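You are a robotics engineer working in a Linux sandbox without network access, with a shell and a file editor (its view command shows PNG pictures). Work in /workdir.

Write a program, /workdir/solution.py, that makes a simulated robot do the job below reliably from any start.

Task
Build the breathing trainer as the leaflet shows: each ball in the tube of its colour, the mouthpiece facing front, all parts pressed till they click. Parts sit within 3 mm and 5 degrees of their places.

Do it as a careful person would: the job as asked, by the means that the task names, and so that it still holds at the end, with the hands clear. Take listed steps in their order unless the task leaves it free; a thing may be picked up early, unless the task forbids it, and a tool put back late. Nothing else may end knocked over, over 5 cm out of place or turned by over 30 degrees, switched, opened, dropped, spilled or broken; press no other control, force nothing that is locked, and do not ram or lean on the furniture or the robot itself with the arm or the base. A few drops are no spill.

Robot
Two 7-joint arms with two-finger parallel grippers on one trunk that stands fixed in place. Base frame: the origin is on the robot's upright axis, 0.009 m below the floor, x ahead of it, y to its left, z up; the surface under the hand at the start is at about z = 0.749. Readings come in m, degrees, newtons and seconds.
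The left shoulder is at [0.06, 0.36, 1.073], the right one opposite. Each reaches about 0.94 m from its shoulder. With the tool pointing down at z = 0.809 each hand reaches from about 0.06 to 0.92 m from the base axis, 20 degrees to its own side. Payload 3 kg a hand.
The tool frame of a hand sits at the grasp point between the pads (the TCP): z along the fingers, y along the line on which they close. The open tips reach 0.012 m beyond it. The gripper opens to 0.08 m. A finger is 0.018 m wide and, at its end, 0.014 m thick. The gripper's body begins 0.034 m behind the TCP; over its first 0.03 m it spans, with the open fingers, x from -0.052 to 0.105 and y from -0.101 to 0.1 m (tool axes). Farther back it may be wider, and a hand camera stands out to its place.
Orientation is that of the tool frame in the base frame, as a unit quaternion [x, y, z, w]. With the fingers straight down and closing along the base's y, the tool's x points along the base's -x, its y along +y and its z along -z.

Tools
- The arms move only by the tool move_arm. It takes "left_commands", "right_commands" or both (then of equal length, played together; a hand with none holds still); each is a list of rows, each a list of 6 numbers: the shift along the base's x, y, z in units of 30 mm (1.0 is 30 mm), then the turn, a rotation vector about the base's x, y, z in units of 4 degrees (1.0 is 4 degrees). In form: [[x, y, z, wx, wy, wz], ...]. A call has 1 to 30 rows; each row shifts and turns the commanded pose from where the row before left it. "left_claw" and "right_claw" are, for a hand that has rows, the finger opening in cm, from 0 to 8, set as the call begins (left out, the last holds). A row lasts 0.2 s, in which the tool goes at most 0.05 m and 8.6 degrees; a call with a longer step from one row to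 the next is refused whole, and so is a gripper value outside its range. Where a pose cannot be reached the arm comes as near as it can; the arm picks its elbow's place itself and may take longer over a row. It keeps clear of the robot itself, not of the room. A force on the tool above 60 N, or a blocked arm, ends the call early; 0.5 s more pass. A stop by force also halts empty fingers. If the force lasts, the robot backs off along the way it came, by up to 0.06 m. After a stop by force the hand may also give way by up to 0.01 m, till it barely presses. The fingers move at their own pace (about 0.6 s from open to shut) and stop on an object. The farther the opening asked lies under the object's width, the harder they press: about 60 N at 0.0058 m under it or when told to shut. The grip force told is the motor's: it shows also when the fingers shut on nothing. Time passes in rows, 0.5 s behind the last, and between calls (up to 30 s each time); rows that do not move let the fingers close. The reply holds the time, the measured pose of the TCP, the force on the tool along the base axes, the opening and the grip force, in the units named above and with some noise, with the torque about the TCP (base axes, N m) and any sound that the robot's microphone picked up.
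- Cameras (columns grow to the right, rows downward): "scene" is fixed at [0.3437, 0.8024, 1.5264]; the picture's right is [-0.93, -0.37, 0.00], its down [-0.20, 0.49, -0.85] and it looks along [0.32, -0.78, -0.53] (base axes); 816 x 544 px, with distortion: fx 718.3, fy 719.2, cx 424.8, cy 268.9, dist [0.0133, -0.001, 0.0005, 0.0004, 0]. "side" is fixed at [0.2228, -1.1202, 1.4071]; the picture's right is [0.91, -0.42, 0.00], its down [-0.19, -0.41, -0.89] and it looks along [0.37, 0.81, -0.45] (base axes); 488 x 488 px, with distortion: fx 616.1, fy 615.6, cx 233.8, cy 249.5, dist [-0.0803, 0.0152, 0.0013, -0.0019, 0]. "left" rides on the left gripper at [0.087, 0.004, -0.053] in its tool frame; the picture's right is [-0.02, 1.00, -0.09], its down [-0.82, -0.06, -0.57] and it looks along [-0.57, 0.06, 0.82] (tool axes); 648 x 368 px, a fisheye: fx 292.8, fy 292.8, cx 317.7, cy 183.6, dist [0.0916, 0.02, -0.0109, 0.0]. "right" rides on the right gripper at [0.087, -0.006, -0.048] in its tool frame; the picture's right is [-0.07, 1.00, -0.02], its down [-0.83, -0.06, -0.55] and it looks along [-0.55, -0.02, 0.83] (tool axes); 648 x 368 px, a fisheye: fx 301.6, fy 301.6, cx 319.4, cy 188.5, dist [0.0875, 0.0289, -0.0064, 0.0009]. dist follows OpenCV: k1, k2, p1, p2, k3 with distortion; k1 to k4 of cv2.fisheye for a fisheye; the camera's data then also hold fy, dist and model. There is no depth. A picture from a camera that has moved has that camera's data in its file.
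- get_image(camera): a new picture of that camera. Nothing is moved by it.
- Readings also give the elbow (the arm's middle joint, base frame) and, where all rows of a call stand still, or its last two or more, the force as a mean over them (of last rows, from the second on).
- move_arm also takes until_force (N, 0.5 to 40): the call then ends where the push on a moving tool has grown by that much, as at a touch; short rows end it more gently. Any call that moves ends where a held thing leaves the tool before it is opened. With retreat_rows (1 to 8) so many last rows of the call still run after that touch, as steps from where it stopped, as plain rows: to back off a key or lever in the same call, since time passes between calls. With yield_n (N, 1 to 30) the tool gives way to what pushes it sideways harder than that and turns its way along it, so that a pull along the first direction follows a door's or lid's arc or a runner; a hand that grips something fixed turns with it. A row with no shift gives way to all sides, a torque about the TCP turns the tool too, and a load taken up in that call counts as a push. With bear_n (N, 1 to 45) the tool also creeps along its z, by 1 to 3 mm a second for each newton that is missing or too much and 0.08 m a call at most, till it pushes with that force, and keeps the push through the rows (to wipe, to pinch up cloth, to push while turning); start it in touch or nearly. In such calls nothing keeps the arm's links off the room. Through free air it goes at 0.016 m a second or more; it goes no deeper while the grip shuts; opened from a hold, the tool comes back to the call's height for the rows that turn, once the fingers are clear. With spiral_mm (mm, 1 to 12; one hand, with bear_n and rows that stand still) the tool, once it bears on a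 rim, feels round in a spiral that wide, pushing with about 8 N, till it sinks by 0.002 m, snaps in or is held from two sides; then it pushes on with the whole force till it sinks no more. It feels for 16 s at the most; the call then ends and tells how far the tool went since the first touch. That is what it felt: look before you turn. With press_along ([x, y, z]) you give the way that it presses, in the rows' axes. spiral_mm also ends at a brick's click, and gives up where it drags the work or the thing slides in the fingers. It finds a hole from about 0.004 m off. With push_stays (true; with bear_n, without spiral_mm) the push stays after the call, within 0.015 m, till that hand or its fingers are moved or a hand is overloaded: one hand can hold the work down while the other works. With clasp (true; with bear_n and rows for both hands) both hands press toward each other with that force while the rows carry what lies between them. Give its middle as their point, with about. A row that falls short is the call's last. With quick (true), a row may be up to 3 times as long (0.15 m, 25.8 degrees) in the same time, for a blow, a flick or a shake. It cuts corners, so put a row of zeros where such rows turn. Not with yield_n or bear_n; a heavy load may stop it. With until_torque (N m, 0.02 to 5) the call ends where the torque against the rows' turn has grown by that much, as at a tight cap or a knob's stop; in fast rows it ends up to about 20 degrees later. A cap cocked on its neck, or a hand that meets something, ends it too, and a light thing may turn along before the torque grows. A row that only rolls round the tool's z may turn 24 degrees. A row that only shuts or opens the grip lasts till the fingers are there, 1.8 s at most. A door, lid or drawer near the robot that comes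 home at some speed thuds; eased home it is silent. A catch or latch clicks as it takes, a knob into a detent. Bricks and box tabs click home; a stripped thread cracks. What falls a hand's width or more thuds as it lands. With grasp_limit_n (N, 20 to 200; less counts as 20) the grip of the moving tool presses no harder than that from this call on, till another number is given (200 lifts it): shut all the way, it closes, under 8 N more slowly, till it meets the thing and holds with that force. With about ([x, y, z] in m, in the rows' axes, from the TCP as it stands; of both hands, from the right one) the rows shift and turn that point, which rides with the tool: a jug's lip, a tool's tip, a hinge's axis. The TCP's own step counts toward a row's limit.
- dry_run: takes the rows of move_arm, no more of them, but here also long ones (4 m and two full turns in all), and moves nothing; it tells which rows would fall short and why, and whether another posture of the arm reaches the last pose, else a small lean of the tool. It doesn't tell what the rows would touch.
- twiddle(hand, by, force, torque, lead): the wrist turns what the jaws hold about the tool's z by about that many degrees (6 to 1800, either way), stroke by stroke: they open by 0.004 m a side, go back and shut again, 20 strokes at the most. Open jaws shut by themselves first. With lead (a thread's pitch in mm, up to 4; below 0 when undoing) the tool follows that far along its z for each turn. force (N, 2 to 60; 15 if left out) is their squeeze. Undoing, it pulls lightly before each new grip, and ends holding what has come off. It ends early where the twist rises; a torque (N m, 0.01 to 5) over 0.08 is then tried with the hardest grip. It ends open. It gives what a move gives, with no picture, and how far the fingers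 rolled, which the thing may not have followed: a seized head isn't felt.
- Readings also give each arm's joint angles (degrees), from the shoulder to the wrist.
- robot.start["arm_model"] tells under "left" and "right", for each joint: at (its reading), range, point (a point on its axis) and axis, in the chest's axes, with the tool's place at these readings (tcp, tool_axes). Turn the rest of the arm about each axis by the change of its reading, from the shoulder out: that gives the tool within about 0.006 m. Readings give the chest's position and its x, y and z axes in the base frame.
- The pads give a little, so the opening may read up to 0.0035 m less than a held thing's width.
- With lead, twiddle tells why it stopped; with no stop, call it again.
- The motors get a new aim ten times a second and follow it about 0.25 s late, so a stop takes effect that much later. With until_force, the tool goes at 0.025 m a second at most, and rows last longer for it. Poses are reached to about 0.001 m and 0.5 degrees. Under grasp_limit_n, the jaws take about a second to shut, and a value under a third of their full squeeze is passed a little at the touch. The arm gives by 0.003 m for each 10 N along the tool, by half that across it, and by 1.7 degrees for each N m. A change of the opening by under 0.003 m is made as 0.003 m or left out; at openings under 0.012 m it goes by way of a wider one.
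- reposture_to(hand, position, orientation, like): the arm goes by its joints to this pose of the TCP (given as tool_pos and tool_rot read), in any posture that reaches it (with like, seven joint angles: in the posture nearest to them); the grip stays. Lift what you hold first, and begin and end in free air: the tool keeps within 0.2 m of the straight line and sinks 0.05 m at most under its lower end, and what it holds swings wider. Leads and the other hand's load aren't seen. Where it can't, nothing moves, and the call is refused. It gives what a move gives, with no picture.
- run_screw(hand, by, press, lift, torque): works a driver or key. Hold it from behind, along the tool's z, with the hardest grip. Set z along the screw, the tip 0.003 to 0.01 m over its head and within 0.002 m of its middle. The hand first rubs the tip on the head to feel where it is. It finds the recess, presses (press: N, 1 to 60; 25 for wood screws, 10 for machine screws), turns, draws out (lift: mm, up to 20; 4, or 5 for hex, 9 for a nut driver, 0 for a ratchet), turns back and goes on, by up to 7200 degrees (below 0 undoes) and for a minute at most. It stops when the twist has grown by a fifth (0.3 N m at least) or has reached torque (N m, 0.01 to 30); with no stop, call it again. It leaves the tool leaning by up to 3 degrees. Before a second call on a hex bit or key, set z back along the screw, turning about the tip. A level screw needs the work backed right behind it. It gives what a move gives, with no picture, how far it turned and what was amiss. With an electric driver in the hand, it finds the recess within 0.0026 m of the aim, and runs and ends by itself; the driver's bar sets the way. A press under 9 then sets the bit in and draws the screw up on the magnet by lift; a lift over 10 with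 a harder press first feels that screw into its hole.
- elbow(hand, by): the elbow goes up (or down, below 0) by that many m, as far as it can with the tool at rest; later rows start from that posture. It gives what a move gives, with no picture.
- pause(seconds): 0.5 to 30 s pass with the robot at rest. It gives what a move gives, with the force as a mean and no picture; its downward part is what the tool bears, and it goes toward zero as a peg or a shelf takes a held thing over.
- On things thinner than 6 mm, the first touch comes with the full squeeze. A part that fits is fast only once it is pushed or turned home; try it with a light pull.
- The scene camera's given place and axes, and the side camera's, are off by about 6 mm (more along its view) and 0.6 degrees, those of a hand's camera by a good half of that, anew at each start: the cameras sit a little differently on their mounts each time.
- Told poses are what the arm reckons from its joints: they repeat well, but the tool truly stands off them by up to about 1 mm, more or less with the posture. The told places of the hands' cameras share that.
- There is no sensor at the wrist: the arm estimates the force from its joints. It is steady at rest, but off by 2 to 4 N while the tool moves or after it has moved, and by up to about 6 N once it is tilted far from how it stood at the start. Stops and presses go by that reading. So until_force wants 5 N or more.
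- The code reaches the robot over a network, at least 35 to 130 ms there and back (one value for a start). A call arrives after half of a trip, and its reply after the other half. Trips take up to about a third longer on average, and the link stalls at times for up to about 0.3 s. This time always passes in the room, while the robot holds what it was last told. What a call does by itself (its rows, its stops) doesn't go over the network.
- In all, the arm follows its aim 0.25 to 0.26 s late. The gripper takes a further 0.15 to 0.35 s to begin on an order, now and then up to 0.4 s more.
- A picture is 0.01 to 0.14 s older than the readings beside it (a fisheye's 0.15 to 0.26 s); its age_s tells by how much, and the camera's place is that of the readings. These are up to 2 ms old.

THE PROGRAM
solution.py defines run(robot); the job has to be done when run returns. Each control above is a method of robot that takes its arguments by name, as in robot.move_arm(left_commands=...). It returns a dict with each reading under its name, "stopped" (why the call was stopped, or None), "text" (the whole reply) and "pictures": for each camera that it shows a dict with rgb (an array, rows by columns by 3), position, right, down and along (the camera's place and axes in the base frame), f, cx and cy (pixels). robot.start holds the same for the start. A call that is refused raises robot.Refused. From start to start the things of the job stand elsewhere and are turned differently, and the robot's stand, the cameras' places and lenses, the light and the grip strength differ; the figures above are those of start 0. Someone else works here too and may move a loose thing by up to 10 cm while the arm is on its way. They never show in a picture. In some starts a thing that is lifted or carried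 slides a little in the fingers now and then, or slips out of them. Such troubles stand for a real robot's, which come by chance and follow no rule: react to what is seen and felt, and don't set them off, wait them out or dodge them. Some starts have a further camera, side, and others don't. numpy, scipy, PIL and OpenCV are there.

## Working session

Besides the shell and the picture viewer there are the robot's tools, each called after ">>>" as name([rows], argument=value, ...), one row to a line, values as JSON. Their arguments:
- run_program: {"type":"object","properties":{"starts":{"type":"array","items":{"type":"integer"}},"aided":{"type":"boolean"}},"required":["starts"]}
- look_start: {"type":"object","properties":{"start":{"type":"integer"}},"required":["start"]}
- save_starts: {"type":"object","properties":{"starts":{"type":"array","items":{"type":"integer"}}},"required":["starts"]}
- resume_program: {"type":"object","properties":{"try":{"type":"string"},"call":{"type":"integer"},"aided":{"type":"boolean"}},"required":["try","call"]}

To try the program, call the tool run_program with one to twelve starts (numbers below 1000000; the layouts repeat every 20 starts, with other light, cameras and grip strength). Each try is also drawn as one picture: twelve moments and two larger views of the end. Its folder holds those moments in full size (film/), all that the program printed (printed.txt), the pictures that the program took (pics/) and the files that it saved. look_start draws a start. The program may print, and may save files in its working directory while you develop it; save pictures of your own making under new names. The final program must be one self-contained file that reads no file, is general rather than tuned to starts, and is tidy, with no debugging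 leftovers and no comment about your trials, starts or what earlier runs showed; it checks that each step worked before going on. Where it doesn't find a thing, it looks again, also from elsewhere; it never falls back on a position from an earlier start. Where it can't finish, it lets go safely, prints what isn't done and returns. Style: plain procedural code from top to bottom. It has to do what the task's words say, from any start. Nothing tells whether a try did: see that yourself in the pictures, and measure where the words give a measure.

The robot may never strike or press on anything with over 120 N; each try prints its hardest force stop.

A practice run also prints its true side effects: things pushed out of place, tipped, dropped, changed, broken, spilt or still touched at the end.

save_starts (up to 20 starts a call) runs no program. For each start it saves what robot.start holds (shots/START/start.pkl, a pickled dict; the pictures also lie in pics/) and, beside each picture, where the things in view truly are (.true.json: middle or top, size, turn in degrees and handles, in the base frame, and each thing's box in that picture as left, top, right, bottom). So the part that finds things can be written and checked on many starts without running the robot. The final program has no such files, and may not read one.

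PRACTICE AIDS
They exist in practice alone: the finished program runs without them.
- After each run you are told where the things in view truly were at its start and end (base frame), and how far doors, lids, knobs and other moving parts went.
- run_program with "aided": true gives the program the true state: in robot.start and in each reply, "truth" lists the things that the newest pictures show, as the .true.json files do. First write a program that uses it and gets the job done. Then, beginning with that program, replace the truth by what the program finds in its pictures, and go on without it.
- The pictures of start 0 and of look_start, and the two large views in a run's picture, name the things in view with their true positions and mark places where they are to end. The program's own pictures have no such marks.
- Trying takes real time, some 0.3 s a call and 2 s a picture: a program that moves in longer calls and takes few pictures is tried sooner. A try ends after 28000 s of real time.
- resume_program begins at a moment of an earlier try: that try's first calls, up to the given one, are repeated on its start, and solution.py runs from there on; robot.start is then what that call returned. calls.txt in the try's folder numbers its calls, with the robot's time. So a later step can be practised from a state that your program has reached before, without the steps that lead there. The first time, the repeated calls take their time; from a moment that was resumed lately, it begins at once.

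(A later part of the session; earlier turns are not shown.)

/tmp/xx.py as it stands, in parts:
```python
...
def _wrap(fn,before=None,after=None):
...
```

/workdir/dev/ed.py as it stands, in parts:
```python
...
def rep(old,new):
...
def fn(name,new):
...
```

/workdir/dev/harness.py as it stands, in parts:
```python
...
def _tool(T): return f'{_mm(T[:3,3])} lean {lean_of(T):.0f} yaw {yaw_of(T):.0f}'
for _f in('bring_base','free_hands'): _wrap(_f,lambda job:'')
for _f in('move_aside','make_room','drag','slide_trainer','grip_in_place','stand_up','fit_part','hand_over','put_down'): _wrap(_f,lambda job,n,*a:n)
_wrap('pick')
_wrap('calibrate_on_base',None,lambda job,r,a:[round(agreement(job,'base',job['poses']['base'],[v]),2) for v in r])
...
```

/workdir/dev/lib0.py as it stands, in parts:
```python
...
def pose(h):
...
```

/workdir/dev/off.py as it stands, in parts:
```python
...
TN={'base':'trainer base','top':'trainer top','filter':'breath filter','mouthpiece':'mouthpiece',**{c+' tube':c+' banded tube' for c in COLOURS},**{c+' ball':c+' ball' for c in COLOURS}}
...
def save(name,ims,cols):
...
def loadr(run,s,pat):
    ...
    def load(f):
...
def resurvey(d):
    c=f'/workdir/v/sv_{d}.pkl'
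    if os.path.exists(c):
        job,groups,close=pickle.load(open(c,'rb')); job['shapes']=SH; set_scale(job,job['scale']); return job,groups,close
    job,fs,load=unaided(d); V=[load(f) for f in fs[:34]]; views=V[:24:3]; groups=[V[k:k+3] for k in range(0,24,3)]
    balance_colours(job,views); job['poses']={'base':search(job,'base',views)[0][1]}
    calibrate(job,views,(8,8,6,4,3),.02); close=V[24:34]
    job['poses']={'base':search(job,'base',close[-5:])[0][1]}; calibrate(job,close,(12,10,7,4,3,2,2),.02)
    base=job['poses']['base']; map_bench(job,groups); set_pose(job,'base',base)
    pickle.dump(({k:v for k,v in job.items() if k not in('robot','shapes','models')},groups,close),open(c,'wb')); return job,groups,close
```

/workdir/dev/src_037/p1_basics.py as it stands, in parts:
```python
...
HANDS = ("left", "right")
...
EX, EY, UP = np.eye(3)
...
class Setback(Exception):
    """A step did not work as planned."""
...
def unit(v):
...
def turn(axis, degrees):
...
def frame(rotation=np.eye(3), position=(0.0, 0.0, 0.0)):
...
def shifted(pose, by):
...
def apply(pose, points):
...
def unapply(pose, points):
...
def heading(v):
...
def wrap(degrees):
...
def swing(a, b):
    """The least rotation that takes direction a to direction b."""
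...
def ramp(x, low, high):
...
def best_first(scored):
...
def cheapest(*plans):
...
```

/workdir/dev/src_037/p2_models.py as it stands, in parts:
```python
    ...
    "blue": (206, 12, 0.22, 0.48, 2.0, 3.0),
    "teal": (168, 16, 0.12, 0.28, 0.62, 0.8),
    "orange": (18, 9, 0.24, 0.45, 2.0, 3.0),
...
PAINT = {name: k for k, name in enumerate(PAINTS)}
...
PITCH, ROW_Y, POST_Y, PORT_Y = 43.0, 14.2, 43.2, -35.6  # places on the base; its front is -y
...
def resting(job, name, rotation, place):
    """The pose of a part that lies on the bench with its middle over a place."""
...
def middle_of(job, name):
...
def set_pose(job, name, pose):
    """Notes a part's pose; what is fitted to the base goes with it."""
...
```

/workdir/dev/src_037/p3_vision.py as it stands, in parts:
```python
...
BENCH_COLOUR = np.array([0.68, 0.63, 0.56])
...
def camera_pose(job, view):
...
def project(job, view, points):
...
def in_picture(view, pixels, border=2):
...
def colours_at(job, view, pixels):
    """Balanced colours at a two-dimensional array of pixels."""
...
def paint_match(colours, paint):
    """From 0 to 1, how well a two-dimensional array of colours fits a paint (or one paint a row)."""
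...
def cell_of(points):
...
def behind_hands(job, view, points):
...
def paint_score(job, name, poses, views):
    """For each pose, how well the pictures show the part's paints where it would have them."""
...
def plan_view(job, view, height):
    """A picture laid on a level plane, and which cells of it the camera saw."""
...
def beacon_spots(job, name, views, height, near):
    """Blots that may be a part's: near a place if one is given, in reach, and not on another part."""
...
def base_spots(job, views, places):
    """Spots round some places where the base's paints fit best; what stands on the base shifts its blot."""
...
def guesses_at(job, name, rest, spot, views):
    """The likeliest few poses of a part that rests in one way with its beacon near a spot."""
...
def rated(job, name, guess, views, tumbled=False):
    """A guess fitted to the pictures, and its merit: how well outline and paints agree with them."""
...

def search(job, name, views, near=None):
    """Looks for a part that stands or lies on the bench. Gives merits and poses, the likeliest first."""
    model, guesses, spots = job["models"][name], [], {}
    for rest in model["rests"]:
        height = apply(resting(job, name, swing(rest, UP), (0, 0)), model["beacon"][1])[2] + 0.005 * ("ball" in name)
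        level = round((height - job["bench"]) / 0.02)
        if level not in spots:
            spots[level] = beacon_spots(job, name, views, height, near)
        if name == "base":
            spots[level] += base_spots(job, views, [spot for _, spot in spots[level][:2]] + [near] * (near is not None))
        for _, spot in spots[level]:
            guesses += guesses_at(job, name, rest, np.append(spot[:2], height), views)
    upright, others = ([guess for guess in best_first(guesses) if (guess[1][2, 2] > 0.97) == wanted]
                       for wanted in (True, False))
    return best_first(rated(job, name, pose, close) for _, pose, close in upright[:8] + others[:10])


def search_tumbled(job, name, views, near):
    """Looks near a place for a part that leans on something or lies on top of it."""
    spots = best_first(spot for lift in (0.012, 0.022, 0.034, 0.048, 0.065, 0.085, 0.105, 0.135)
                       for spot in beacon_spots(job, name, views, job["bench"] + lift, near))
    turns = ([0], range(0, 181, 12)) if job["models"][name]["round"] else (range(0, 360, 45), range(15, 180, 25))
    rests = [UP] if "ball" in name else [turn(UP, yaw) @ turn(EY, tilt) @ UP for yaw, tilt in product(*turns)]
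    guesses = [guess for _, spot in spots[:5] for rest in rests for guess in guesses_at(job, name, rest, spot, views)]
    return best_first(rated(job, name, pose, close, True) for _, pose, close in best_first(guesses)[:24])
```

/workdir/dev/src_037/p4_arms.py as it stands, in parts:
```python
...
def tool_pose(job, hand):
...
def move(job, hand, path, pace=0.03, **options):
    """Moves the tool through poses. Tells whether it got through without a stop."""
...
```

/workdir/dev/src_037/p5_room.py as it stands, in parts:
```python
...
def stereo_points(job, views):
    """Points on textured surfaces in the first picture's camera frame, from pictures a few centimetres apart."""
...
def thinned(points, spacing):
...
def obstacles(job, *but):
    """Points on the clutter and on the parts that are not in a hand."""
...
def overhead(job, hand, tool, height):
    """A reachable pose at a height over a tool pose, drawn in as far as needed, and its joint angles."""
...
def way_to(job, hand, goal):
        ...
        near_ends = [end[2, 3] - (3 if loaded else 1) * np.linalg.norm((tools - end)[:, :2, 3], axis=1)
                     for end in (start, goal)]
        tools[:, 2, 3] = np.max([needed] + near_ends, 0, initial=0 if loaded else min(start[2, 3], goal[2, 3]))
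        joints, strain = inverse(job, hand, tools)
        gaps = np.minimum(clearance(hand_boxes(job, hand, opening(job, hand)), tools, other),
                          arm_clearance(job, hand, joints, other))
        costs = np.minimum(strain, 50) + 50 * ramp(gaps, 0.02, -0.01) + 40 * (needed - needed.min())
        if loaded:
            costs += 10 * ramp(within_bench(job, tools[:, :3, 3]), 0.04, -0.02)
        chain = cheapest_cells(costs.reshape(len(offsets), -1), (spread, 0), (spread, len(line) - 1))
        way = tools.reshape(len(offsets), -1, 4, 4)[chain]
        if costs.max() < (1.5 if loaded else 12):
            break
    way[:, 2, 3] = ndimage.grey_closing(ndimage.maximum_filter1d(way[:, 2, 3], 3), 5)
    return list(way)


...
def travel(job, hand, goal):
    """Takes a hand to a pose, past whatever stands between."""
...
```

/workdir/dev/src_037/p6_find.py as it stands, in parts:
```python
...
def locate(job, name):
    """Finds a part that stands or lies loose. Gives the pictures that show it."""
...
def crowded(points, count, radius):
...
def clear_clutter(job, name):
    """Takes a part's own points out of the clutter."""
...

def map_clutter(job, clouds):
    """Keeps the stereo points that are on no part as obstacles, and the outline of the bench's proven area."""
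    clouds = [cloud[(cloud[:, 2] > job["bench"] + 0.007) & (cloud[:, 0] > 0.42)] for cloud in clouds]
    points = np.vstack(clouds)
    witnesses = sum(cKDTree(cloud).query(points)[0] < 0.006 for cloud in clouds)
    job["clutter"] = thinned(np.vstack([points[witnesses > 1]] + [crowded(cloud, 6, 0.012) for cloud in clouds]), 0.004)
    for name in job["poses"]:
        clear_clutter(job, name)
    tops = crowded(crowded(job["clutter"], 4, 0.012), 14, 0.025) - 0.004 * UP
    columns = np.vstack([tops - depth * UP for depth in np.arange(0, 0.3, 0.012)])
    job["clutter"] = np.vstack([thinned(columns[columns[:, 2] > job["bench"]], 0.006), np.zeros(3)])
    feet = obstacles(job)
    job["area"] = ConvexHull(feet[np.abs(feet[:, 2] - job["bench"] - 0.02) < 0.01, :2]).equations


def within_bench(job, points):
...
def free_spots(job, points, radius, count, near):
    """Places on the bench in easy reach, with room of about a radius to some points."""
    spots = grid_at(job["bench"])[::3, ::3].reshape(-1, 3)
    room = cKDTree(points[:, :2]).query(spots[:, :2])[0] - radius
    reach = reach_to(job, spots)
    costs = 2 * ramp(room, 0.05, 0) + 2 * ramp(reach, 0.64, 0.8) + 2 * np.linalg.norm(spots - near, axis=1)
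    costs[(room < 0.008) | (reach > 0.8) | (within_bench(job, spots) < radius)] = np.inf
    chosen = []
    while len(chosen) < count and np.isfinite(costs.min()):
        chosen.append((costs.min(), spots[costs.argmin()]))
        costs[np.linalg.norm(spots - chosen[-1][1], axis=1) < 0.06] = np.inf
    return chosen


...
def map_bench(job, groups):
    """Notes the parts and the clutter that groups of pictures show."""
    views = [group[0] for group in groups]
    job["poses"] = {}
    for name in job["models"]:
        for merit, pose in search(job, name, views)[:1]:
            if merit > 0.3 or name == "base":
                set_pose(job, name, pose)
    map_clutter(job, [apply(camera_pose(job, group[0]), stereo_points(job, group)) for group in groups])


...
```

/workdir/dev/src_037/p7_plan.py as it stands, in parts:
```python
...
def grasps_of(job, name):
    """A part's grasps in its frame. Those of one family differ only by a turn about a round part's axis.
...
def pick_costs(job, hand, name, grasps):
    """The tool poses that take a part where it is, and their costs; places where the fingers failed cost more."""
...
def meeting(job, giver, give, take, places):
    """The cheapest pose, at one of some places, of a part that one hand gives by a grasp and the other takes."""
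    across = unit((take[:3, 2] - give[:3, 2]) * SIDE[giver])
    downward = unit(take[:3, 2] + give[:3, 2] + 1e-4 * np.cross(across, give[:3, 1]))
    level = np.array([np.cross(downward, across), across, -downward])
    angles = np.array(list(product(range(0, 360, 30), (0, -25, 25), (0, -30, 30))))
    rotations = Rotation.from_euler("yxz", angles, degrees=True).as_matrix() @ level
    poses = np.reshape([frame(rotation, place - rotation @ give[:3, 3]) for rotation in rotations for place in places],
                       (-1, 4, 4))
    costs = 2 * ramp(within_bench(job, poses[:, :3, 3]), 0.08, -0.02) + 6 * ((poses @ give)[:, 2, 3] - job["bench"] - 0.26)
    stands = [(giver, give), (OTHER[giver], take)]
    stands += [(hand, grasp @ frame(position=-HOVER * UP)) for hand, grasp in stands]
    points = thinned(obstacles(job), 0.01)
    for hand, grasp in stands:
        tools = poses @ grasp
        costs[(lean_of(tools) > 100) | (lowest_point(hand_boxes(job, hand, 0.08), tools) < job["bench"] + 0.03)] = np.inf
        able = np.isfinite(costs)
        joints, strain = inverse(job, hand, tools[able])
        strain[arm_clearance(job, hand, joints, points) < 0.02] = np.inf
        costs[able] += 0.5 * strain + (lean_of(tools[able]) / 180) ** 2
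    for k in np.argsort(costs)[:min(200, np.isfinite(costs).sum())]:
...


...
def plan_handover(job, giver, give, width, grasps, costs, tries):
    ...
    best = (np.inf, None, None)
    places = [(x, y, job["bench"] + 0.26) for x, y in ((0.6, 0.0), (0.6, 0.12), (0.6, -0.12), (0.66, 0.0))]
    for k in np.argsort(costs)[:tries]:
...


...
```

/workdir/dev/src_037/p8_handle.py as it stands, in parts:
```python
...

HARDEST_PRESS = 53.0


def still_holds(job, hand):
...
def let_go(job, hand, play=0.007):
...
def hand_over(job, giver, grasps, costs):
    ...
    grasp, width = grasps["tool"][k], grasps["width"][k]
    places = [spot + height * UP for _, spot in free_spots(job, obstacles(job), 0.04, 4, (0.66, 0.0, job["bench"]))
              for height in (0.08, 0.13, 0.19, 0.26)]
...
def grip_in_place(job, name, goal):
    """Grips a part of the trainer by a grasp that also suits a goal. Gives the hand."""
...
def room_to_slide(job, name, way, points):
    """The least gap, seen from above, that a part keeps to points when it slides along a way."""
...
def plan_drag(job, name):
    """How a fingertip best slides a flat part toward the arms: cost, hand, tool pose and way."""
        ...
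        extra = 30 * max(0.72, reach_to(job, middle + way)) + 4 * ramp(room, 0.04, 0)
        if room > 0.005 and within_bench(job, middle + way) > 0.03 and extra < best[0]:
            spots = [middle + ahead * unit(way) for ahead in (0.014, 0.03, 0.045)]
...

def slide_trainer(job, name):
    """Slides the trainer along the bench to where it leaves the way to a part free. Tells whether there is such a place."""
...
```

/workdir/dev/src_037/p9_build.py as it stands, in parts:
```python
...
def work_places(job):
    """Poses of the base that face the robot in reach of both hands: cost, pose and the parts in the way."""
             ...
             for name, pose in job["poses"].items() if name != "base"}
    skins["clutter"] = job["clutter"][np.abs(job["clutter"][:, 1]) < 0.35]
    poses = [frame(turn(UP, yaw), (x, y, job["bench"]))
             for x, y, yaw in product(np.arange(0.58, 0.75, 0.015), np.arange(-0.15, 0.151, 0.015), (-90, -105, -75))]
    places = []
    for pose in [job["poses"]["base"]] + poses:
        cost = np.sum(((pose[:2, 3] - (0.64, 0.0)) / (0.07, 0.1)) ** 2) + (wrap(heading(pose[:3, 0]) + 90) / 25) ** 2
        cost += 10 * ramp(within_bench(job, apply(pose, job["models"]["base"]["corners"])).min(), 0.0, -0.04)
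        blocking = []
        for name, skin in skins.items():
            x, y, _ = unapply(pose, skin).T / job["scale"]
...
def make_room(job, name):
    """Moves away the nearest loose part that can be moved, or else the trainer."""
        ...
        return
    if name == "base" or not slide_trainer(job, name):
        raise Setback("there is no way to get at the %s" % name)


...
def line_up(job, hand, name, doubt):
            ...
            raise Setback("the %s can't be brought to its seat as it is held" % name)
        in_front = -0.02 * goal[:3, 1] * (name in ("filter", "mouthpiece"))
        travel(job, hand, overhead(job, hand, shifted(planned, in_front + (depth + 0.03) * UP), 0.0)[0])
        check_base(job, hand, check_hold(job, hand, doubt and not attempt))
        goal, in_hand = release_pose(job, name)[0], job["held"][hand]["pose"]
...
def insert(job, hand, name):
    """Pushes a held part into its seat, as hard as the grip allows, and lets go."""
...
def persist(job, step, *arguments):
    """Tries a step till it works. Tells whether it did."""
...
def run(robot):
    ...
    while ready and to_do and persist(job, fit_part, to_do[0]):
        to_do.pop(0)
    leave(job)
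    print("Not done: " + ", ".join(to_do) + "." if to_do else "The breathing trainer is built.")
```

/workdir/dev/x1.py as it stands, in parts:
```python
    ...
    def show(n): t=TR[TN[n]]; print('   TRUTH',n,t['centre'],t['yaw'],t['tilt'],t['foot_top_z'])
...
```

```bash
cd /workdir && head -c 500 shots/57/pics/000_left.true.json; echo; cat >> dev/off.py <<'EOF'
DS=sorted(os.path.basename(f)[3:-4] for f in glob.glob('/workdir/v/sv_*.pkl') if '040_' not in f and '037_start40' not in f)
def truth(d):
    out={}
    for f in glob.glob(f"/workdir/shots/{d.split('start')[1]}/pics/*.true.json"):
        T=json.load(open(f)); T=T['things'] if isinstance(T,dict) else T
        for t in T:
            if 'centre' in t: out[(t['name'],tuple(np.round(t['centre'],2)))]=t
    return list(out.values())
def clouds_of(d,job,groups):
    c=f'/workdir/v/cl_{d}.pkl'
    if not os.path.exists(c): pickle.dump([apply(camera_pose(job,g[0]),stereo_points(job,g)) for g in groups],open(c,'wb'))
    return pickle.load(open(c,'rb'))
EOF
cat > /tmp/a.py <<'EOF'
exec(open('/workdir/dev/off.py').read())
from collections import defaultdict
D=defaultdict(list)
for d in DS:
    job,groups,close=resurvey(d); T=truth(d); C=job['clutter']; bad=[]
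    for t in T:
        n=[k for k,v in TN.items() if v==t['name']]
        if n:
            e=np.linalg.norm(middle_of(job,n[0])-t['centre'])
            if e>.015: bad.append((n[0],round(e,2)))
        elif 'foot_top_z' in t and abs(t['centre'][1])<.6 and t['centre'][0]<1 and t['foot_top_z'][1]-job['bench']>.015:
            L=np.abs((C-t['centre'])@turn(UP,t['yaw']))[:,:2]; m=(L<np.array(t['size'][:2])/2+.012).all(1)
            D[t['name']].append((round(1000*(C[m,2].max(initial=job['bench'])-t['foot_top_z'][1])),round(1000*(t['foot_top_z'][1]-job['bench']))))
    if bad: print(d,bad)
for k,v in D.items(): print(k,len(v),'h',int(np.median([h for _,h in v])),sorted(e for e,_ in v)[:14],'med',np.median([e for e,_ in v]))
EOF
python3 /tmp/a.py
```

```text
{"time_s": 0.0, "things": [{"name": "trainer base", "centre": [0.713, -0.136, 0.792], "size": [0.144, 0.115, 0.119], "yaw": -112.0, "tilt": 0, "foot_top_z": [0.733, 0.851], "box": [150, 152, 253, 251]}, {"name": "red ball", "centre": [0.764, -0.377, 0.753], "size": [0.022, 0.022, 0.022], "yaw": 13.0, "tilt": 0, "foot_top_z": [0.742, 0.764], "box": [81, 206, 93, 219]}, {"name": "yellow ball", "centre": [0.694, -0.314, 0.753], "size": [0.022, 0.022, 0.022], "yaw": -132.0, "tilt": 0, "foot_top_z": 
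028_start36 [('mouthpiece', 0.02)]
039_start59 [('mouthpiece', 0.84)]
white dust cap 29 h 16 [-3, -1, 0, 0, 0, 1, 1, 1, 1, 2, 2, 2, 3, 3] med 3.0
blue dust cap 27 h 16 [-3, -1, 0, 0, 0, 0, 0, 1, 2, 2, 2, 3, 3, 3] med 3.0
grooved post 46 h 175 [-40, -23, -16, -11, -10, -8, -6, -6, -6, -6, -5, -5, -5, -5] med -3.0
blue eye cup 28 h 40 [-6, -3, -2, -2, -2, -2, -1, -1, -1, -1, 0, 0, 0, 0] med 0.0
picture plate 7 h 68 [1, 2, 3, 4, 5, 6, 7] med 4.0
burn gel box 12 h 31 [-4, 0, 1, 1, 1, 2, 2, 3, 3, 4, 4, 7] med 2.0
white eye cup 9 h 41 [0, 1, 2, 3, 4, 4, 4, 4, 5] med 4.0
cold pack box 6 h 37 [-2, 0, 1, 4, 5, 8] med 2.5
small mirror 2 h 83 [-1, 2] med 0.5
```

```bash
cd /workdir && cat dev/ed.py; cat > /tmp/a.py <<'EOF'
exec(open('/workdir/dev/off.py').read())
cv2.setNumThreads(1)
for d in DS[int(sys.argv[1])::2]:
    job,groups,close=resurvey(d); clouds_of(d,job,groups)
EOF
export OMP_NUM_THREADS=1 OPENBLAS_NUM_THREADS=1; (python3 /tmp/a.py 0 & python3 /tmp/a.py 1; wait)
cat > /tmp/b.py <<'EOF'
exec(open('/workdir/dev/off.py').read())
ims=[]
for d in DS[19:]:
    job,groups,close=resurvey(d); tot=0; n=1e-6
    for g in groups:
        c,s=plan_view(job,g[0],job['bench']); tot=tot+c*s[...,None]; n=n+s[...,None]
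    ims.append(np.clip(tot/n*255,0,255).astype(np.uint8)[:100][::-1,::-1][:,20:344])
save('m.png',ims,4)
EOF
python3 /tmp/b.py
```

```text
import glob
def rep(old,new):
    hits=[f for f in sorted(glob.glob('/workdir/src/p*.py'))+['/workdir/dev/harness.py'] if old in open(f).read()]
    assert len(hits)==1 and open(hits[0]).read().count(old)==1,(hits,old)
    s=open(hits[0]).read().replace(old,new); open(hits[0],'w').write(s)
def fn(name,new):
    import re
    for f in sorted(glob.glob('/workdir/src/p*.py')):
        s=open(f).read(); m=re.search(r'^def '+name+r'\(.*?(?=^\S|\Z)',s.replace('def '+name+'(','def '+name+'(',1),re.S|re.M) if False else re.search(r'^def '+name+r'\([^\n]*\n(?:(?: [^\n]*)?\n)*',s,re.M)
        if m:
            body=new.strip('\n'); end=m.end()==len(s)
            s=s[:m.start()]+(body+('\n' if end else '\n\n\n') if body else '')+s[m.end():]
            open(f,'w').write(s.rstrip('\n')+'\n'); return
    raise KeyError(name)
```

View /workdir/v/m.png

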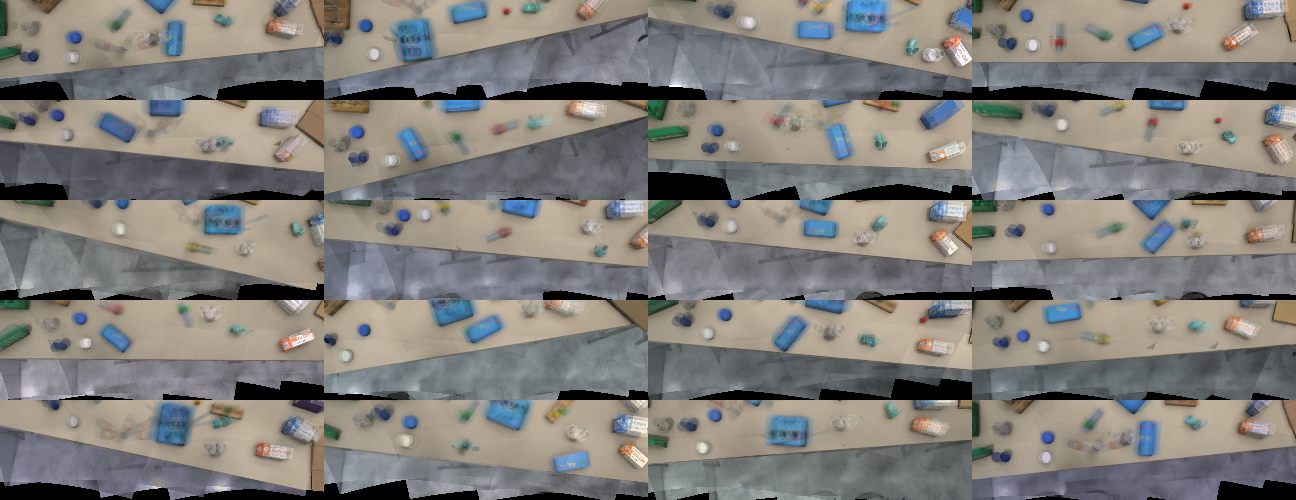

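```bash
cd /workdir && cat > /tmp/a.py <<'EOF'
exec(open('/workdir/dev/off.py').read())
R=[]
for d in DS:
    job,groups,close=resurvey(d); V=[g[0] for g in groups]
    if d=='039_start59': job['poses']['mouthpiece']=search(job,'mouthpiece',V,np.array([.66,-.28,.75]))[0][1]
    for cam_ in HANDS:
        row={}; vs=[v for v in V if v['camera']==cam_]
        for n,k in (('base',0),('mouthpiece',1),('filter',1),('yellow ball',0),('red ball',0),('green ball',0)):
            P,N,_=job['models'][n]['patches'][k]; T=job['poses'][n]; P=apply(T,P); N=N@T[:3,:3].T; S=[]
            for v in vs:
                px=project(job,v,P); ok=in_picture(v,px)&(np.sum(N*unit(camera_pose(job,v)[:3,3]-P),1)>.6)&~behind_hands(job,v,P)
                if ok.any(): S.append(colours_at(job,v,px[ok][None])[0])
            row[n]=np.median(np.vstack(S),0) if S else np.full(3,np.nan)
        S=[]
        for v in vs:
            tool=v['hands'][cam_][0]; P=apply(tool,[(.009,s*y,z) for s in(1,-1) for y,z in((.052,-.015),(.054,-.02),(.056,-.026),(.058,-.03))])
            px=project(job,v,P); ok=in_picture(v,px)
            if ok.any(): S.append(colours_at(job,v,px[ok][None])[0])
        row['finger']=np.median(np.vstack(S),0) if S else np.full(3,np.nan); row['bench']=BENCH_COLOUR; row['d']=d+cam_
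        R.append(row)
pickle.dump(R,open('/tmp/R.pkl','wb'))
A={k:np.array([r[k] for r in R]) for k in R[0] if k!='d'}
for ref in (['bench'],['finger'],['filter'],['base'],['bench','finger']):
    g=np.exp(np.mean([np.log(np.nanmedian(A[r],0)/A[r]) for r in ref],0)); print(ref)
    for n in ('mouthpiece','base','yellow ball','green ball','red ball','filter'):
        h,s,v=cv2.cvtColor((A[n]*g)[None].astype(np.float32),cv2.COLOR_RGB2HSV)[0].T; ok=np.isfinite(A[n]*g).all(1)
        if n=='red ball': h=wrap(h)
        print('  ',n,np.percentile(h[ok],[0,10,50,90,100]).round(),np.percentile(s[ok],[0,10,50,90,100]).round(2))
print(np.nanmedian(A['finger'],0),np.isnan(A['finger']).sum())
EOF
python3 /tmp/a.py
```

```text
['bench']
   mouthpiece [137. 166. 177. 185. 191.] [0.18 0.29 0.35 0.43 0.57]
   base [200. 206. 209. 213. 217.] [0.43 0.55 0.61 0.66 0.72]
   yellow ball [40. 43. 45. 48. 51.] [0.55 0.75 0.81 0.89 0.94]
   green ball [ 93. 119. 128. 135. 140.] [0.33 0.48 0.59 0.66 0.68]
   red ball [-6. -1.  4.  8. 15.] [0.45 0.66 0.74 0.79 0.85]
   filter [  1.  13.  43. 308. 359.] [0.01 0.02 0.05 0.12 0.34]
['finger']
   mouthpiece [123. 160. 172. 186. 198.] [0.12 0.28 0.35 0.45 0.56]
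   base [191. 204. 208. 214. 219.] [0.43 0.51 0.59 0.66 0.77]
   yellow ball [36. 41. 45. 49. 61.] [0.57 0.75 0.81 0.89 0.95]
   green ball [ 81. 113. 126. 135. 141.] [0.36 0.5  0.58 0.65 0.71]
   red ball [-6. -2.  4.  8. 15.] [0.51 0.67 0.75 0.8  0.87]
   filter [  7.  18.  36. 238. 354.] [0.01 0.04 0.1  0.18 0.4 ]
['filter']
   mouthpiece [148. 170. 179. 186. 194.] [0.21 0.3  0.37 0.43 0.6 ]
   base [202. 206. 210. 213. 215.] [0.43 0.56 0.62 0.67 0.71]
   yellow ball [40. 43. 46. 49. 65.] [0.51 0.74 0.81 0.89 0.94]
   green ball [102. 124. 129. 135. 142.] [0.29 0.51 0.59 0.66 0.69]
   red ball [-7. -3.  4.  8. 10.] [0.29 0.66 0.74 0.79 0.85]
   filter [15. 15. 15. 15. 15.] [0.02 0.02 0.02 0.02 0.02]
['base']
   mouthpiece [115. 162. 172. 184. 190.] [0.22 0.29 0.37 0.46 0.53]
   base [208. 208. 208. 208. 208.] [0.61 0.61 0.61 0.61 0.61]
   yellow ball [36. 39. 48. 58. 70.] [0.57 0.71 0.81 0.89 0.95]
   green ball [ 85. 116. 128. 136. 148.] [0.32 0.52 0.61 0.66 0.71]
   red ball [-5. -2.  4.  9. 13.] [0.47 0.64 0.73 0.81 0.88]
   filter [  4.  16.  99. 226. 356.] [0.01 0.03 0.1  0.19 0.31]
['bench', 'finger']
   mouthpiece [137. 163. 177. 184. 193.] [0.15 0.27 0.35 0.44 0.57]
   base [199. 205. 209. 213. 218.] [0.43 0.54 0.6  0.66 0.75]
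   yellow ball [39. 42. 45. 48. 54.] [0.56 0.75 0.81 0.89 0.94]
   green ball [ 87. 116. 126. 134. 141.] [0.35 0.49 0.58 0.65 0.7 ]
   red ball [-5. -1.  4.  8. 15.] [0.48 0.67 0.74 0.8  0.86]
   filter [  1.  16.  31. 259. 349.] [0.   0.02 0.06 0.14 0.37]
[0.469 0.473 0.469] 9
```

```bash
cd /workdir && cat > /tmp/a.py <<'EOF'
exec(open('/workdir/dev/off.py').read())
job,TR,(n,r)=loadr(40,49,'0394_inspect'); views=r[2]
T=frame(position=(.636,-.035,.7705)); B=apply(T,job['models'][n]['beacon'][1]); print(B,job['bench'])
print(rated(job,n,T,views)[0],rated(job,n,T,views,True)[0],paint_score(job,n,T[None],views))
for v in views:
    c=colours_at(job,v,project(job,v,B)[None,None]+np.array([[[0,0],[3,0],[0,3],[-3,0],[0,-6]]])); print(cv2.cvtColor(c.astype(np.float32),cv2.COLOR_RGB2HSV)[0].round(2).tolist(),paint_match(c,PAINT['yellow']))
for lift in (.012,.022,.034,.048,.065,.085,.105,.135): print(lift,[(round(s,2),p[:2]) for s,p in beacon_spots(job,n,views,job['bench']+lift,B)][:3])
EOF
python3 /tmp/a.py
```

```text
[ 0.636 -0.035  0.842] 0.7479999702617516
0.4920831989807553 0.453511417100835 [0.328]
[[168.7100067138672, 0.10999999940395355, 0.46000000834465027], [200.7100067138672, 0.07999999821186066, 0.41999998688697815], [206.38999938964844, 0.12999999523162842, 0.49000000953674316], [185.24000549316406, 0.09000000357627869, 0.44999998807907104], [42.20000076293945, 0.44999998807907104, 0.41999998688697815]] [[0. 0. 0. 0. 0.]]
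[[58.849998474121094, 0.17000000178813934, 0.41999998688697815], [59.22999954223633, 0.1599999964237213, 0.4300000071525574], [214.1199951171875, 0.20999999344348907, 0.4399999976158142], [67.66000366210938, 0.11999999731779099, 0.41999998688697815], [219.3699951171875, 0.20000000298023224, 0.3799999952316284]] [[0. 0. 0. 0. 0.]]
[[215.0800018310547, 0.4399999976158142, 0.6399999856948853], [217.41000366210938, 0.4099999964237213, 0.6299999952316284], [218.3000030517578, 0.3799999952316284, 0.5600000023841858], [216.10000610351562, 0.4300000071525574, 0.6399999856948853], [215.66000366210938, 0.3799999952316284, 0.6299999952316284]] [[0. 0. 0. 0. 0.]]
[[212.22999572753906, 0.20999999344348907, 0.47999998927116394], [211.42999267578125, 0.1899999976158142, 0.4399999976158142], [176.72999572753906, 0.05000000074505806, 0.4000000059604645], [218.7100067138672, 0.25, 0.4699999988079071], [41.36000061035156, 0.3799999952316284, 0.44999998807907104]] [[0. 0. 0. 0. 0.]]
0.012 []
0.022 [(0.03, array([ 0.812, -0.016]))]
0.034 [(0.09, array([ 0.596, -0.044])), (0.07, array([ 0.656, -0.032])), (0.02, array([ 0.8 , -0.02]))]
0.048 [(0.11, array([ 0.608, -0.04 ])), (0.06, array([ 0.648, -0.032]))]
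0.065 [(0.15, array([ 0.628, -0.036]))]
0.085 [(0.16, array([ 0.636, -0.036]))]
0.105 [(0.08, array([ 0.656, -0.032])), (0.03, array([ 0.62 , -0.036]))]
0.135 [(0.05, array([ 0.668, -0.2  ])), (0.04, array([ 0.68 , -0.016])), (0.03, array([ 0.672, -0.044]))]
```

```bash
cd /workdir && cat > /tmp/e.py <<'EOF'
import sys; sys.path.insert(0,'/workdir/dev')
from ed import *
rep('"teal": (168, 16,','"teal": (175, 15,')
# ---- searches
fn('search','''
def search(job, name, views, near=None):
    """Looks for a part that stands or lies on the bench. Gives merits and poses, the likeliest first."""
    model, guesses, spots = job["models"][name], {}, {}
    for rest in model["rests"]:
        height = apply(resting(job, name, swing(rest, UP), (0, 0)), model["beacon"][1])[2] + 0.005 * ("ball" in name)
        level = round((height - job["bench"]) / 0.02)
        if level not in spots:
            spots[level] = beacon_spots(job, name, views, height, near)
        if name == "base":
            spots[level] += base_spots(job, views, [spot for _, spot in spots[level][:2]] + [near] * (near is not None))
        for rank, (_, spot) in enumerate(spots[level]):
            found = guesses_at(job, name, rest, np.append(spot[:2], height), views)
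            guesses.setdefault((rest[2] > 0.97, rank == 0), []).extend(found)
    return best_first(rated(job, name, pose, close) for alike in guesses.values() for _, pose, close in best_first(alike)[:9])
''')
fn('search_tumbled','''
def supported(job, name, pose):
    """Whether a part in a pose is above the bench and touches it or something on it."""
    skin = apply(pose, job["models"][name]["skin"])
    height = skin[:, 2].min() - job["bench"]
    return height > -0.008 and min(height, cKDTree(obstacles(job, name)).query(skin)[0].min()) < 0.012


def search_tumbled(job, name, views, near):
    """Looks near a place for a part that leans on something or lies on top of it."""
    model = job["models"][name]
    spots = best_first(spot for lift in (0.012, 0.022, 0.034, 0.048, 0.065, 0.085, 0.1, 0.115, 0.135)
                       for spot in beacon_spots(job, name, views, job["bench"] + lift, near))[:5]
    turns = ([0], range(12, 180, 12)) if model["round"] else (range(0, 360, 45), range(15, 180, 25))
    leans = [] if "ball" in name else [turn(UP, yaw) @ turn(EY, tilt) @ UP for yaw, tilt in product(*turns)]
    found = []
    for rests, count in ((model["rests"][:1], 5), (model["rests"][1:], 8), (leans, 22)):
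        guesses = [guess for _, spot in spots for rest in rests for guess in guesses_at(job, name, rest, spot, views)]
        found += [rated(job, name, pose, close, True) for _, pose, close in best_first(guesses)[:count]]
    return best_first((merit, pose) for merit, pose in found if supported(job, name, pose))
''')
# ---- clutter and edge
fn('map_clutter','''
def map_clutter(job, clouds):
    """Keeps the stereo points that are on no part as obstacles. Tall things show sparsely at their tops."""
    clouds = [cloud[(cloud[:, 2] > job["bench"] + 0.007) & (cloud[:, 0] > 0.42)] for cloud in clouds]
    points = np.vstack(clouds)
    witnesses = sum(cKDTree(cloud).query(points)[0] < 0.006 for cloud in clouds)
    job["clutter"] = thinned(np.vstack([points[witnesses > 1]] + [crowded(cloud, 6, 0.012) for cloud in clouds]), 0.004)
    for name in job["poses"]:
        clear_clutter(job, name)
    tops = crowded(crowded(job["clutter"], 4, 0.012), 14, 0.025) - 0.004 * UP
    tall = cKDTree(tops[tops[:, 2] > job["bench"] + 0.11] * (1, 1, 0.15))
    tops = np.vstack([tops, points[tall.query(points * (1, 1, 0.15))[0] < 0.01] + 0.004 * UP])
    columns = np.vstack([tops - depth * UP for depth in np.arange(0, 0.3, 0.012)])
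    job["clutter"] = np.vstack([thinned(columns[columns[:, 2] > job["bench"]], 0.006), np.zeros(3)])
''')
fn('within_bench','''
def find_front_edge(job, views):
    """The line along which the bench's colour begins, as a frame on it whose x points into the bench."""
    steps, seen = 0.0, 0.5
    for view in views:
        colours, shown = plan_view(job, view, job["bench"])
        unlike = np.minimum(np.linalg.norm(colours - BENCH_COLOUR, axis=2), 0.4)
        shown = shown[:-2] & shown[2:]
        steps, seen = steps + shown * (unlike[:-2] - unlike[2:]), seen + shown
    steps = cv2.GaussianBlur(np.pad(steps / seen, ((1, 1), (0, 0))), (0, 0), 1.0)
    lines = [frame(turn(UP, yaw), (x, 0.0, job["bench"]))
             for x, yaw in product(np.arange(0.38, 0.72, 0.002), np.arange(-30, 30, 0.5))]
    return max(lines, key=lambda line: steps[cell_of(apply(line, np.linspace(-0.5 * EY, 0.5 * EY, 120)))].mean())


def within_bench(job, points):
    """How far points lie behind the bench's front edge."""
    return unapply(job["edge"], points)[..., 0]


def edge_risk(job, points):
    """From 0 to 1, how easily a part that is lost over some points would roll off the bench."""
    return ramp(within_bench(job, points), 0.2, 0.0) ** 2
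''')
rep('''    costs = 2 * ramp(room, 0.05, 0) + 2 * ramp(reach, 0.64, 0.8) + 2 * np.linalg.norm(spots - near, axis=1)
    costs[(room < 0.008) | (reach > 0.8) | (within_bench(job, spots) < radius)] = np.inf
''','''    costs = 2 * (ramp(room, 0.05, 0) + ramp(reach, 0.64, 0.8) + np.linalg.norm(spots - near, axis=1))
    costs += 4 * edge_risk(job, spots)
    costs[(room < 0.008) | (reach > 0.8) | (within_bench(job, spots) < radius + 0.02) | (np.abs(spots[:, 1]) > 0.6)] = np.inf
''')
rep('''    """Notes the parts and the clutter that groups of pictures show."""
    views = [group[0] for group in groups]
    job["poses"] = {}
''','''    """Notes the bench's edge, the parts and the clutter that groups of pictures show."""
    views = [group[0] for group in groups]
    job["edge"], job["poses"] = find_front_edge(job, views), {}
''')
rep('''costs += 10 * ramp(within_bench(job, tools[:, :3, 3]), 0.04, -0.02)''','''costs += 8 * edge_risk(job, tools[:, :3, 3]) + 10 * ramp(within_bench(job, tools[:, :3, 3]), 0.04, -0.02)''')
rep('''costs = 2 * ramp(within_bench(job, poses[:, :3, 3]), 0.08, -0.02) + 6''','''costs = 5 * edge_risk(job, poses[:, :3, 3]) + 6''')
rep('''for x, y in ((0.6, 0.0), (0.6, 0.12), (0.6, -0.12), (0.66, 0.0))]''','''for x, y in ((0.62, 0.0), (0.64, 0.12), (0.64, -0.12), (0.69, 0.0))]''')
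rep('''free_spots(job, obstacles(job), 0.04, 4, (0.66, 0.0, job["bench"]))''','''free_spots(job, obstacles(job), 0.04, 6, (0.68, 0.0, job["bench"]))''')
rep('''within_bench(job, middle + way) > 0.03''','''within_bench(job, middle + way) > 0.07''')
# ---- the trainer's place
fn('slide_trainer','''
def edge_gap(job, base):
    """How far a base stands from the bench's front edge."""
    return within_bench(job, apply(base, job["models"]["base"]["corners"])).min()


def site_cost(job, base):
    """What speaks against working on a base in a pose: its reach, its turn and the bench's edge."""
    reach = np.sum(((base[:2, 3] - (0.64, 0.0)) / (0.07, 0.1)) ** 2)
    edge = 4 * edge_risk(job, apply(base, job["models"]["base"]["corners"])).max() + 10 * ramp(edge_gap(job, base), 0.06, 0.0)
    return reach + (wrap(heading(base[:3, 0]) + 90) / 25) ** 2 + edge


def trainer_slides(job):
    """Free straight ways along which the trainer can slide to another place of work, each after its cost."""
    base, points = job["poses"]["base"], obstacles(job, "base", *job["fitted"])
    points = thinned(points[np.linalg.norm(points - base[:3, 3], axis=1) < 0.6] * (1, 1, 0), 0.003)
    ways = [np.array([x, y, base[2, 3]]) - base[:3, 3]
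            for x, y in product(np.linspace(0.6, 0.72, 5), np.linspace(-0.2, 0.2, 9))]
    return [(site_cost(job, shifted(base, way)) + 10 * np.linalg.norm(way), way) for way in ways
            if edge_gap(job, shifted(base, way)) > EDGE_GAP + 0.01 and room_to_slide(job, "base", way, points) > 0.012]


def slide_trainer(job, slides):
    """Slides the trainer along the cheapest of some ways. Tells whether there was one."""
    cost, way = cheapest((np.inf, None), *slides)
    if not np.isfinite(cost):
        return False
    before = job["poses"]["base"]
    locate(job, "base")
    if np.linalg.norm((job["poses"]["base"] - before)[:3, 3]) > 0.01:
        raise Setback("the base is no longer where it was")
    handle = "filter" if "filter" in job["fitted"] else "base"
    hand = grip_in_place(job, handle, job["poses"][handle])
    start = tool_pose(job, hand)
    move(job, hand, [shifted(start, way)], pace=0.005, until_force=15)
    set_pose(job, "base", shifted(job["poses"]["base"], (tool_pose(job, hand) - start)[:3, 3] * [1, 1, 0]))
    let_go(job, hand)
    locate(job, "base")
    return True
''')
rep('''HARDEST_PRESS = 53.0
''','''HARDEST_PRESS = 53.0
EDGE_GAP = 0.035  # the trainer is kept at least this far from the bench's edge
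''')
rep('''        cost = np.sum(((pose[:2, 3] - (0.64, 0.0)) / (0.07, 0.1)) ** 2) + (wrap(heading(pose[:3, 0]) + 90) / 25) ** 2
        cost += 10 * ramp(within_bench(job, apply(pose, job["models"]["base"]["corners"])).min(), 0.0, -0.04)
        blocking = []
''','''        cost, blocking = site_cost(job, pose) + 3 * ramp(tall.query(pose[:2, 3])[0], 0.22, 0.12), []
''')
rep('''    skins["clutter"] = job["clutter"][np.abs(job["clutter"][:, 1]) < 0.35]
''','''    skins["clutter"] = job["clutter"][np.abs(job["clutter"][:, 1]) < 0.35]
    tall = cKDTree(job["clutter"][job["clutter"][:, 2] > job["bench"] + 0.11, :2])
''')
rep('''    if name == "base" or not slide_trainer(job, name):
        raise Setback("there is no way to get at the %s" % name)
''','''    grasps, slides = grasps_of(job, name), []
    for cost, way in trainer_slides(job):
        if name != "base" and np.linalg.norm(way) > 0.04:
            moved = dict(job, poses=dict(job["poses"]))
            set_pose(moved, "base", shifted(job["poses"]["base"], way))
            access = min(plan_drag(moved, name)[0], *(pick_costs(moved, hand, name, grasps)[1].min() for hand in HANDS))
            slides.append((access + 0.3 * cost, way))
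    if not slide_trainer(job, slides):
        raise Setback("there is no way to get at the %s" % name)


def keep_off_edge(job):
    """Slides the trainer back if it has come near the bench's edge."""
    for _ in range(3):
        if edge_gap(job, job["poses"]["base"]) < EDGE_GAP and not slide_trainer(job, trainer_slides(job)):
            make_room(job, "base")
''')
rep('''        in_front = -0.02 * goal[:3, 1] * (name in ("filter", "mouthpiece"))
        travel(job, hand, overhead(job, hand, shifted(planned, in_front + (depth + 0.03) * UP), 0.0)[0])
''','''        from_post = unit((goal[:3, 3] - apply(job["poses"]["base"], POST_Y / 1000 * EY)) * (1, 1, 0))
        aside = 0.024 * from_post * (job["models"][name]["type"] not in ("ball", "top"))
        travel(job, hand, overhead(job, hand, shifted(planned, aside + (depth + 0.03) * UP), 0.0)[0])
''')
rep('''        to_do.pop(0)
''','''        to_do.pop(0)
        persist(job, keep_off_edge)
''')
rep("""for _f in('bring_base','free_hands'): _wrap(_f,lambda job:'')""","""for _f in('bring_base','free_hands'): _wrap(_f,lambda job:'')
_wrap('slide_trainer',lambda job,s:'!! '+str(len(s)))
_wrap('keep_off_edge',None,lambda job,r:round(edge_gap(job,job['poses']['base']),3))""")
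rep("'drag','slide_trainer',","'drag',")
EOF
python3 /tmp/e.py && cat > /tmp/a.py <<'EOF'
exec(open('/workdir/dev/off.py').read())
cv2.setNumThreads(1)
for d in DS[int(sys.argv[1])::2]:
    job,groups,close=resurvey(d); T=truth(d); V=[g[0] for g in groups]; old=job['clutter']; t0=time.time()
    job['edge']=find_front_edge(job,V); out=[]
    job['poses'].pop('mouthpiece'); F=search(job,'mouthpiece',V); job['poses']['mouthpiece']=F[0][1]
    riv=max([m for m,p in F if np.linalg.norm((p-F[0][1])[:3,3])>.07],default=0)
    e=[round(np.linalg.norm(middle_of(job,'mouthpiece')-t['centre']),3) for t in T if t['name']=='mouthpiece']
    map_clutter(job,clouds_of(d,job,groups)); C=job['clutter']
    for t in T:
        if t['name']=='grooved post':
            L=np.abs((C-t['centre'])@turn(UP,t['yaw']))[:,:2]; m=(L<np.array(t['size'][:2])/2+.012).all(1)
            out.append(round(1000*(C[m,2].max(initial=job['bench'])-t['foot_top_z'][1])))
    c,p,b=work_places(job)[0]
    print(d[-2:],'edge',round(job['edge'][0,3],3),round(heading(job['edge'][:3,0]),1),'mp',round(F[0][0],2),round(riv,2),e,'post',out,len(old),len(C),'site',round(c,1),p[:2,3],round(edge_gap(job,p),2),b,flush=True)
    pickle.dump(({k:v for k,v in job.items() if k not in('robot','shapes','models')},groups,close),open(f'/workdir/v/sv_{d}.pkl','wb'))
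EOF
export OMP_NUM_THREADS=1 OPENBLAS_NUM_THREADS=1; (python3 /tmp/a.py 0 & python3 /tmp/a.py 1; wait) | sort
```

```text
20 edge 0.562 -2.0 mp 0.57 0.16 [0.003] post [4, 6] 24927 29747 site 4.4 [ 0.73  -0.075] 0.1 []
21 edge 0.558 12.0 mp 0.66 0.19 [0.001] post [4, -86] 28399 33699 site 4.6 [0.685 0.045] 0.06 ['top']
22 edge 0.574 -11.0 mp 0.66 0.25 [] post [] 22367 26108 site 6.2 [ 0.745 -0.015] 0.1 ['red tube', 'yellow tube']
23 edge 0.51 0.0 mp 0.51 0.21 [0.002] post [9] 25884 30856 site 2.6 [ 0.715 -0.045] 0.13 []
24 edge 0.542 -6.0 mp 0.61 0.2 [0.002] post [7] 24006 27615 site 3.3 [ 0.715 -0.075] 0.11 []
25 edge 0.526 13.5 mp 0.65 0.12 [0.001] post [5] 27219 32562 site 2.3 [0.715 0.045] 0.13 []
26 edge 0.502 -2.0 mp 0.68 0.24 [0.002] post [6, 8] 24903 29478 site 3.7 [0.685 0.03 ] 0.12 ['red tube', 'filter']
27 edge 0.548 -8.5 mp 0.64 0.22 [0.003] post [] 24853 29282 site 3.6 [ 0.685 -0.   ] 0.08 ['yellow tube']
28 edge 0.55 -13.0 mp 0.74 0.21 [0.002] post [] 29782 35353 site 2.4 [ 0.67 -0.03] 0.07 []
29 edge 0.554 -5.0 mp 0.54 0.32 [0.002] post [] 17904 21164 site 3.7 [ 0.7   -0.015] 0.09 ['green tube']
30 edge 0.566 -5.5 mp 0.64 0.19 [0.002] post [3, 6] 34577 40691 site 4.1 [ 0.7   -0.075] 0.08 ['top']
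31 edge 0.53 1.5 mp 0.66 0.25 [0.001] post [6, 4] 36002 43307 site 2.9 [0.67 0.03] 0.08 ['green tube']
32 edge 0.524 -0.5 mp 0.61 0.2 [0.001] post [6, 7] 31665 37503 site 1.6 [ 0.685 -0.   ] 0.11 []
33 edge 0.556 9.5 mp 0.5 0.19 [0.001] post [5] 22950 28170 site 3.1 [0.726 0.086] 0.12 []
34 edge 0.542 -5.5 mp 0.65 0.23 [0.001] post [6] 29410 35045 site 4.6 [0.7   0.015] 0.09 ['top', 'yellow tube']
35 edge 0.526 4.5 mp 0.66 0.23 [0.001] post [4, 6] 22412 26696 site 1.9 [ 0.685 -0.015] 0.09 []
36 edge 0.532 -12.0 mp 0.72 0.28 [0.002] post [] 18069 20382 site 1.8 [ 0.685 -0.03 ] 0.08 []
37 edge 0.508 -6.5 mp 0.63 0.2 [0.0] post [4, 6] 36517 43945 site 2.7 [ 0.655 -0.105] 0.09 []
38 edge 0.548 4.0 mp 0.69 0.14 [0.001] post [7] 26492 33021 site 1.9 [ 0.685 -0.015] 0.08 []
39 edge 0.504 5.5 mp 0.69 0.24 [0.001] post [3, -3] 35174 42170 site 3.6 [ 0.7   -0.045] 0.13 ['top']
41 edge 0.558 12.0 mp 0.6 0.19 [0.001] post [5, 5] 30342 36530 site 4.9 [0.67 0.09] 0.06 ['top']
42 edge 0.576 -11.0 mp 0.73 0.26 [] post [] 24741 28035 site 6.3 [ 0.745 -0.015] 0.1 ['red tube', 'yellow tube']
43 edge 0.51 0.0 mp 0.67 0.23 [0.002] post [5, 0] 24407 29285 site 2.6 [ 0.715 -0.045] 0.13 []
44 edge 0.54 -5.5 mp 0.63 0.2 [0.003] post [1, -13] 25939 30596 site 3.1 [ 0.715 -0.09 ] 0.12 []
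45 edge 0.526 13.5 mp 0.54 0.2 [0.001] post [7] 22176 25030 site 2.3 [0.715 0.045] 0.13 []
46 edge 0.504 -2.0 mp 0.7 0.2 [0.001] post [7, 3] 30217 35593 site 3.7 [0.685 0.03 ] 0.12 ['red tube', 'filter']
47 edge 0.55 -8.5 mp 0.7 0.27 [0.005] post [5] 24490 27978 site 3.7 [ 0.685 -0.   ] 0.08 ['yellow tube']
48 edge 0.55 -13.0 mp 0.62 0.18 [0.001] post [] 28460 33360 site 2.3 [ 0.67 -0.03] 0.07 []
49 edge 0.554 -5.0 mp 0.57 0.3 [0.002] post [3] 23839 27105 site 3.7 [ 0.7   -0.015] 0.09 ['green tube']
50 edge 0.566 -5.5 mp 0.68 0.17 [0.001] post [3] 14586 16806 site 3.8 [ 0.745 -0.06 ] 0.12 []
51 edge 0.53 1.5 mp 0.64 0.24 [0.001] post [6, 4] 19791 22061 site 2.9 [0.67 0.03] 0.08 ['green tube']
52 edge 0.522 -0.5 mp 0.63 0.22 [0.001] post [5, 4] 26946 31200 site 1.6 [ 0.685 -0.   ] 0.11 []
53 edge 0.556 9.0 mp 0.45 0.19 [0.001] post [] 13797 15424 site 3.1 [0.726 0.085] 0.12 []
54 edge 0.542 -5.0 mp 0.71 0.23 [0.001] post [7] 34042 40455 site 4.6 [0.7   0.015] 0.09 ['top', 'yellow tube']
55 edge 0.526 4.5 mp 0.6 0.22 [0.003] post [2, 2] 27038 33114 site 1.9 [ 0.685 -0.015] 0.1 []
56 edge 0.53 -12.0 mp 0.7 0.21 [0.001] post [4] 17805 20024 site 1.8 [ 0.685 -0.03 ] 0.09 []
57 edge 0.506 -6.5 mp 0.5 0.2 [0.002] post [-2] 31618 36722 site 2.6 [ 0.655 -0.105] 0.1 []
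58 edge 0.55 4.0 mp 0.72 0.18 [0.001] post [6, 5] 27143 33075 site 2.0 [ 0.685 -0.015] 0.08 []
59 edge 0.502 6.0 mp 0.69 0.29 [0.003] post [7] 30452 36243 site 3.1 [ 0.7   -0.045] 0.13 ['top']
```

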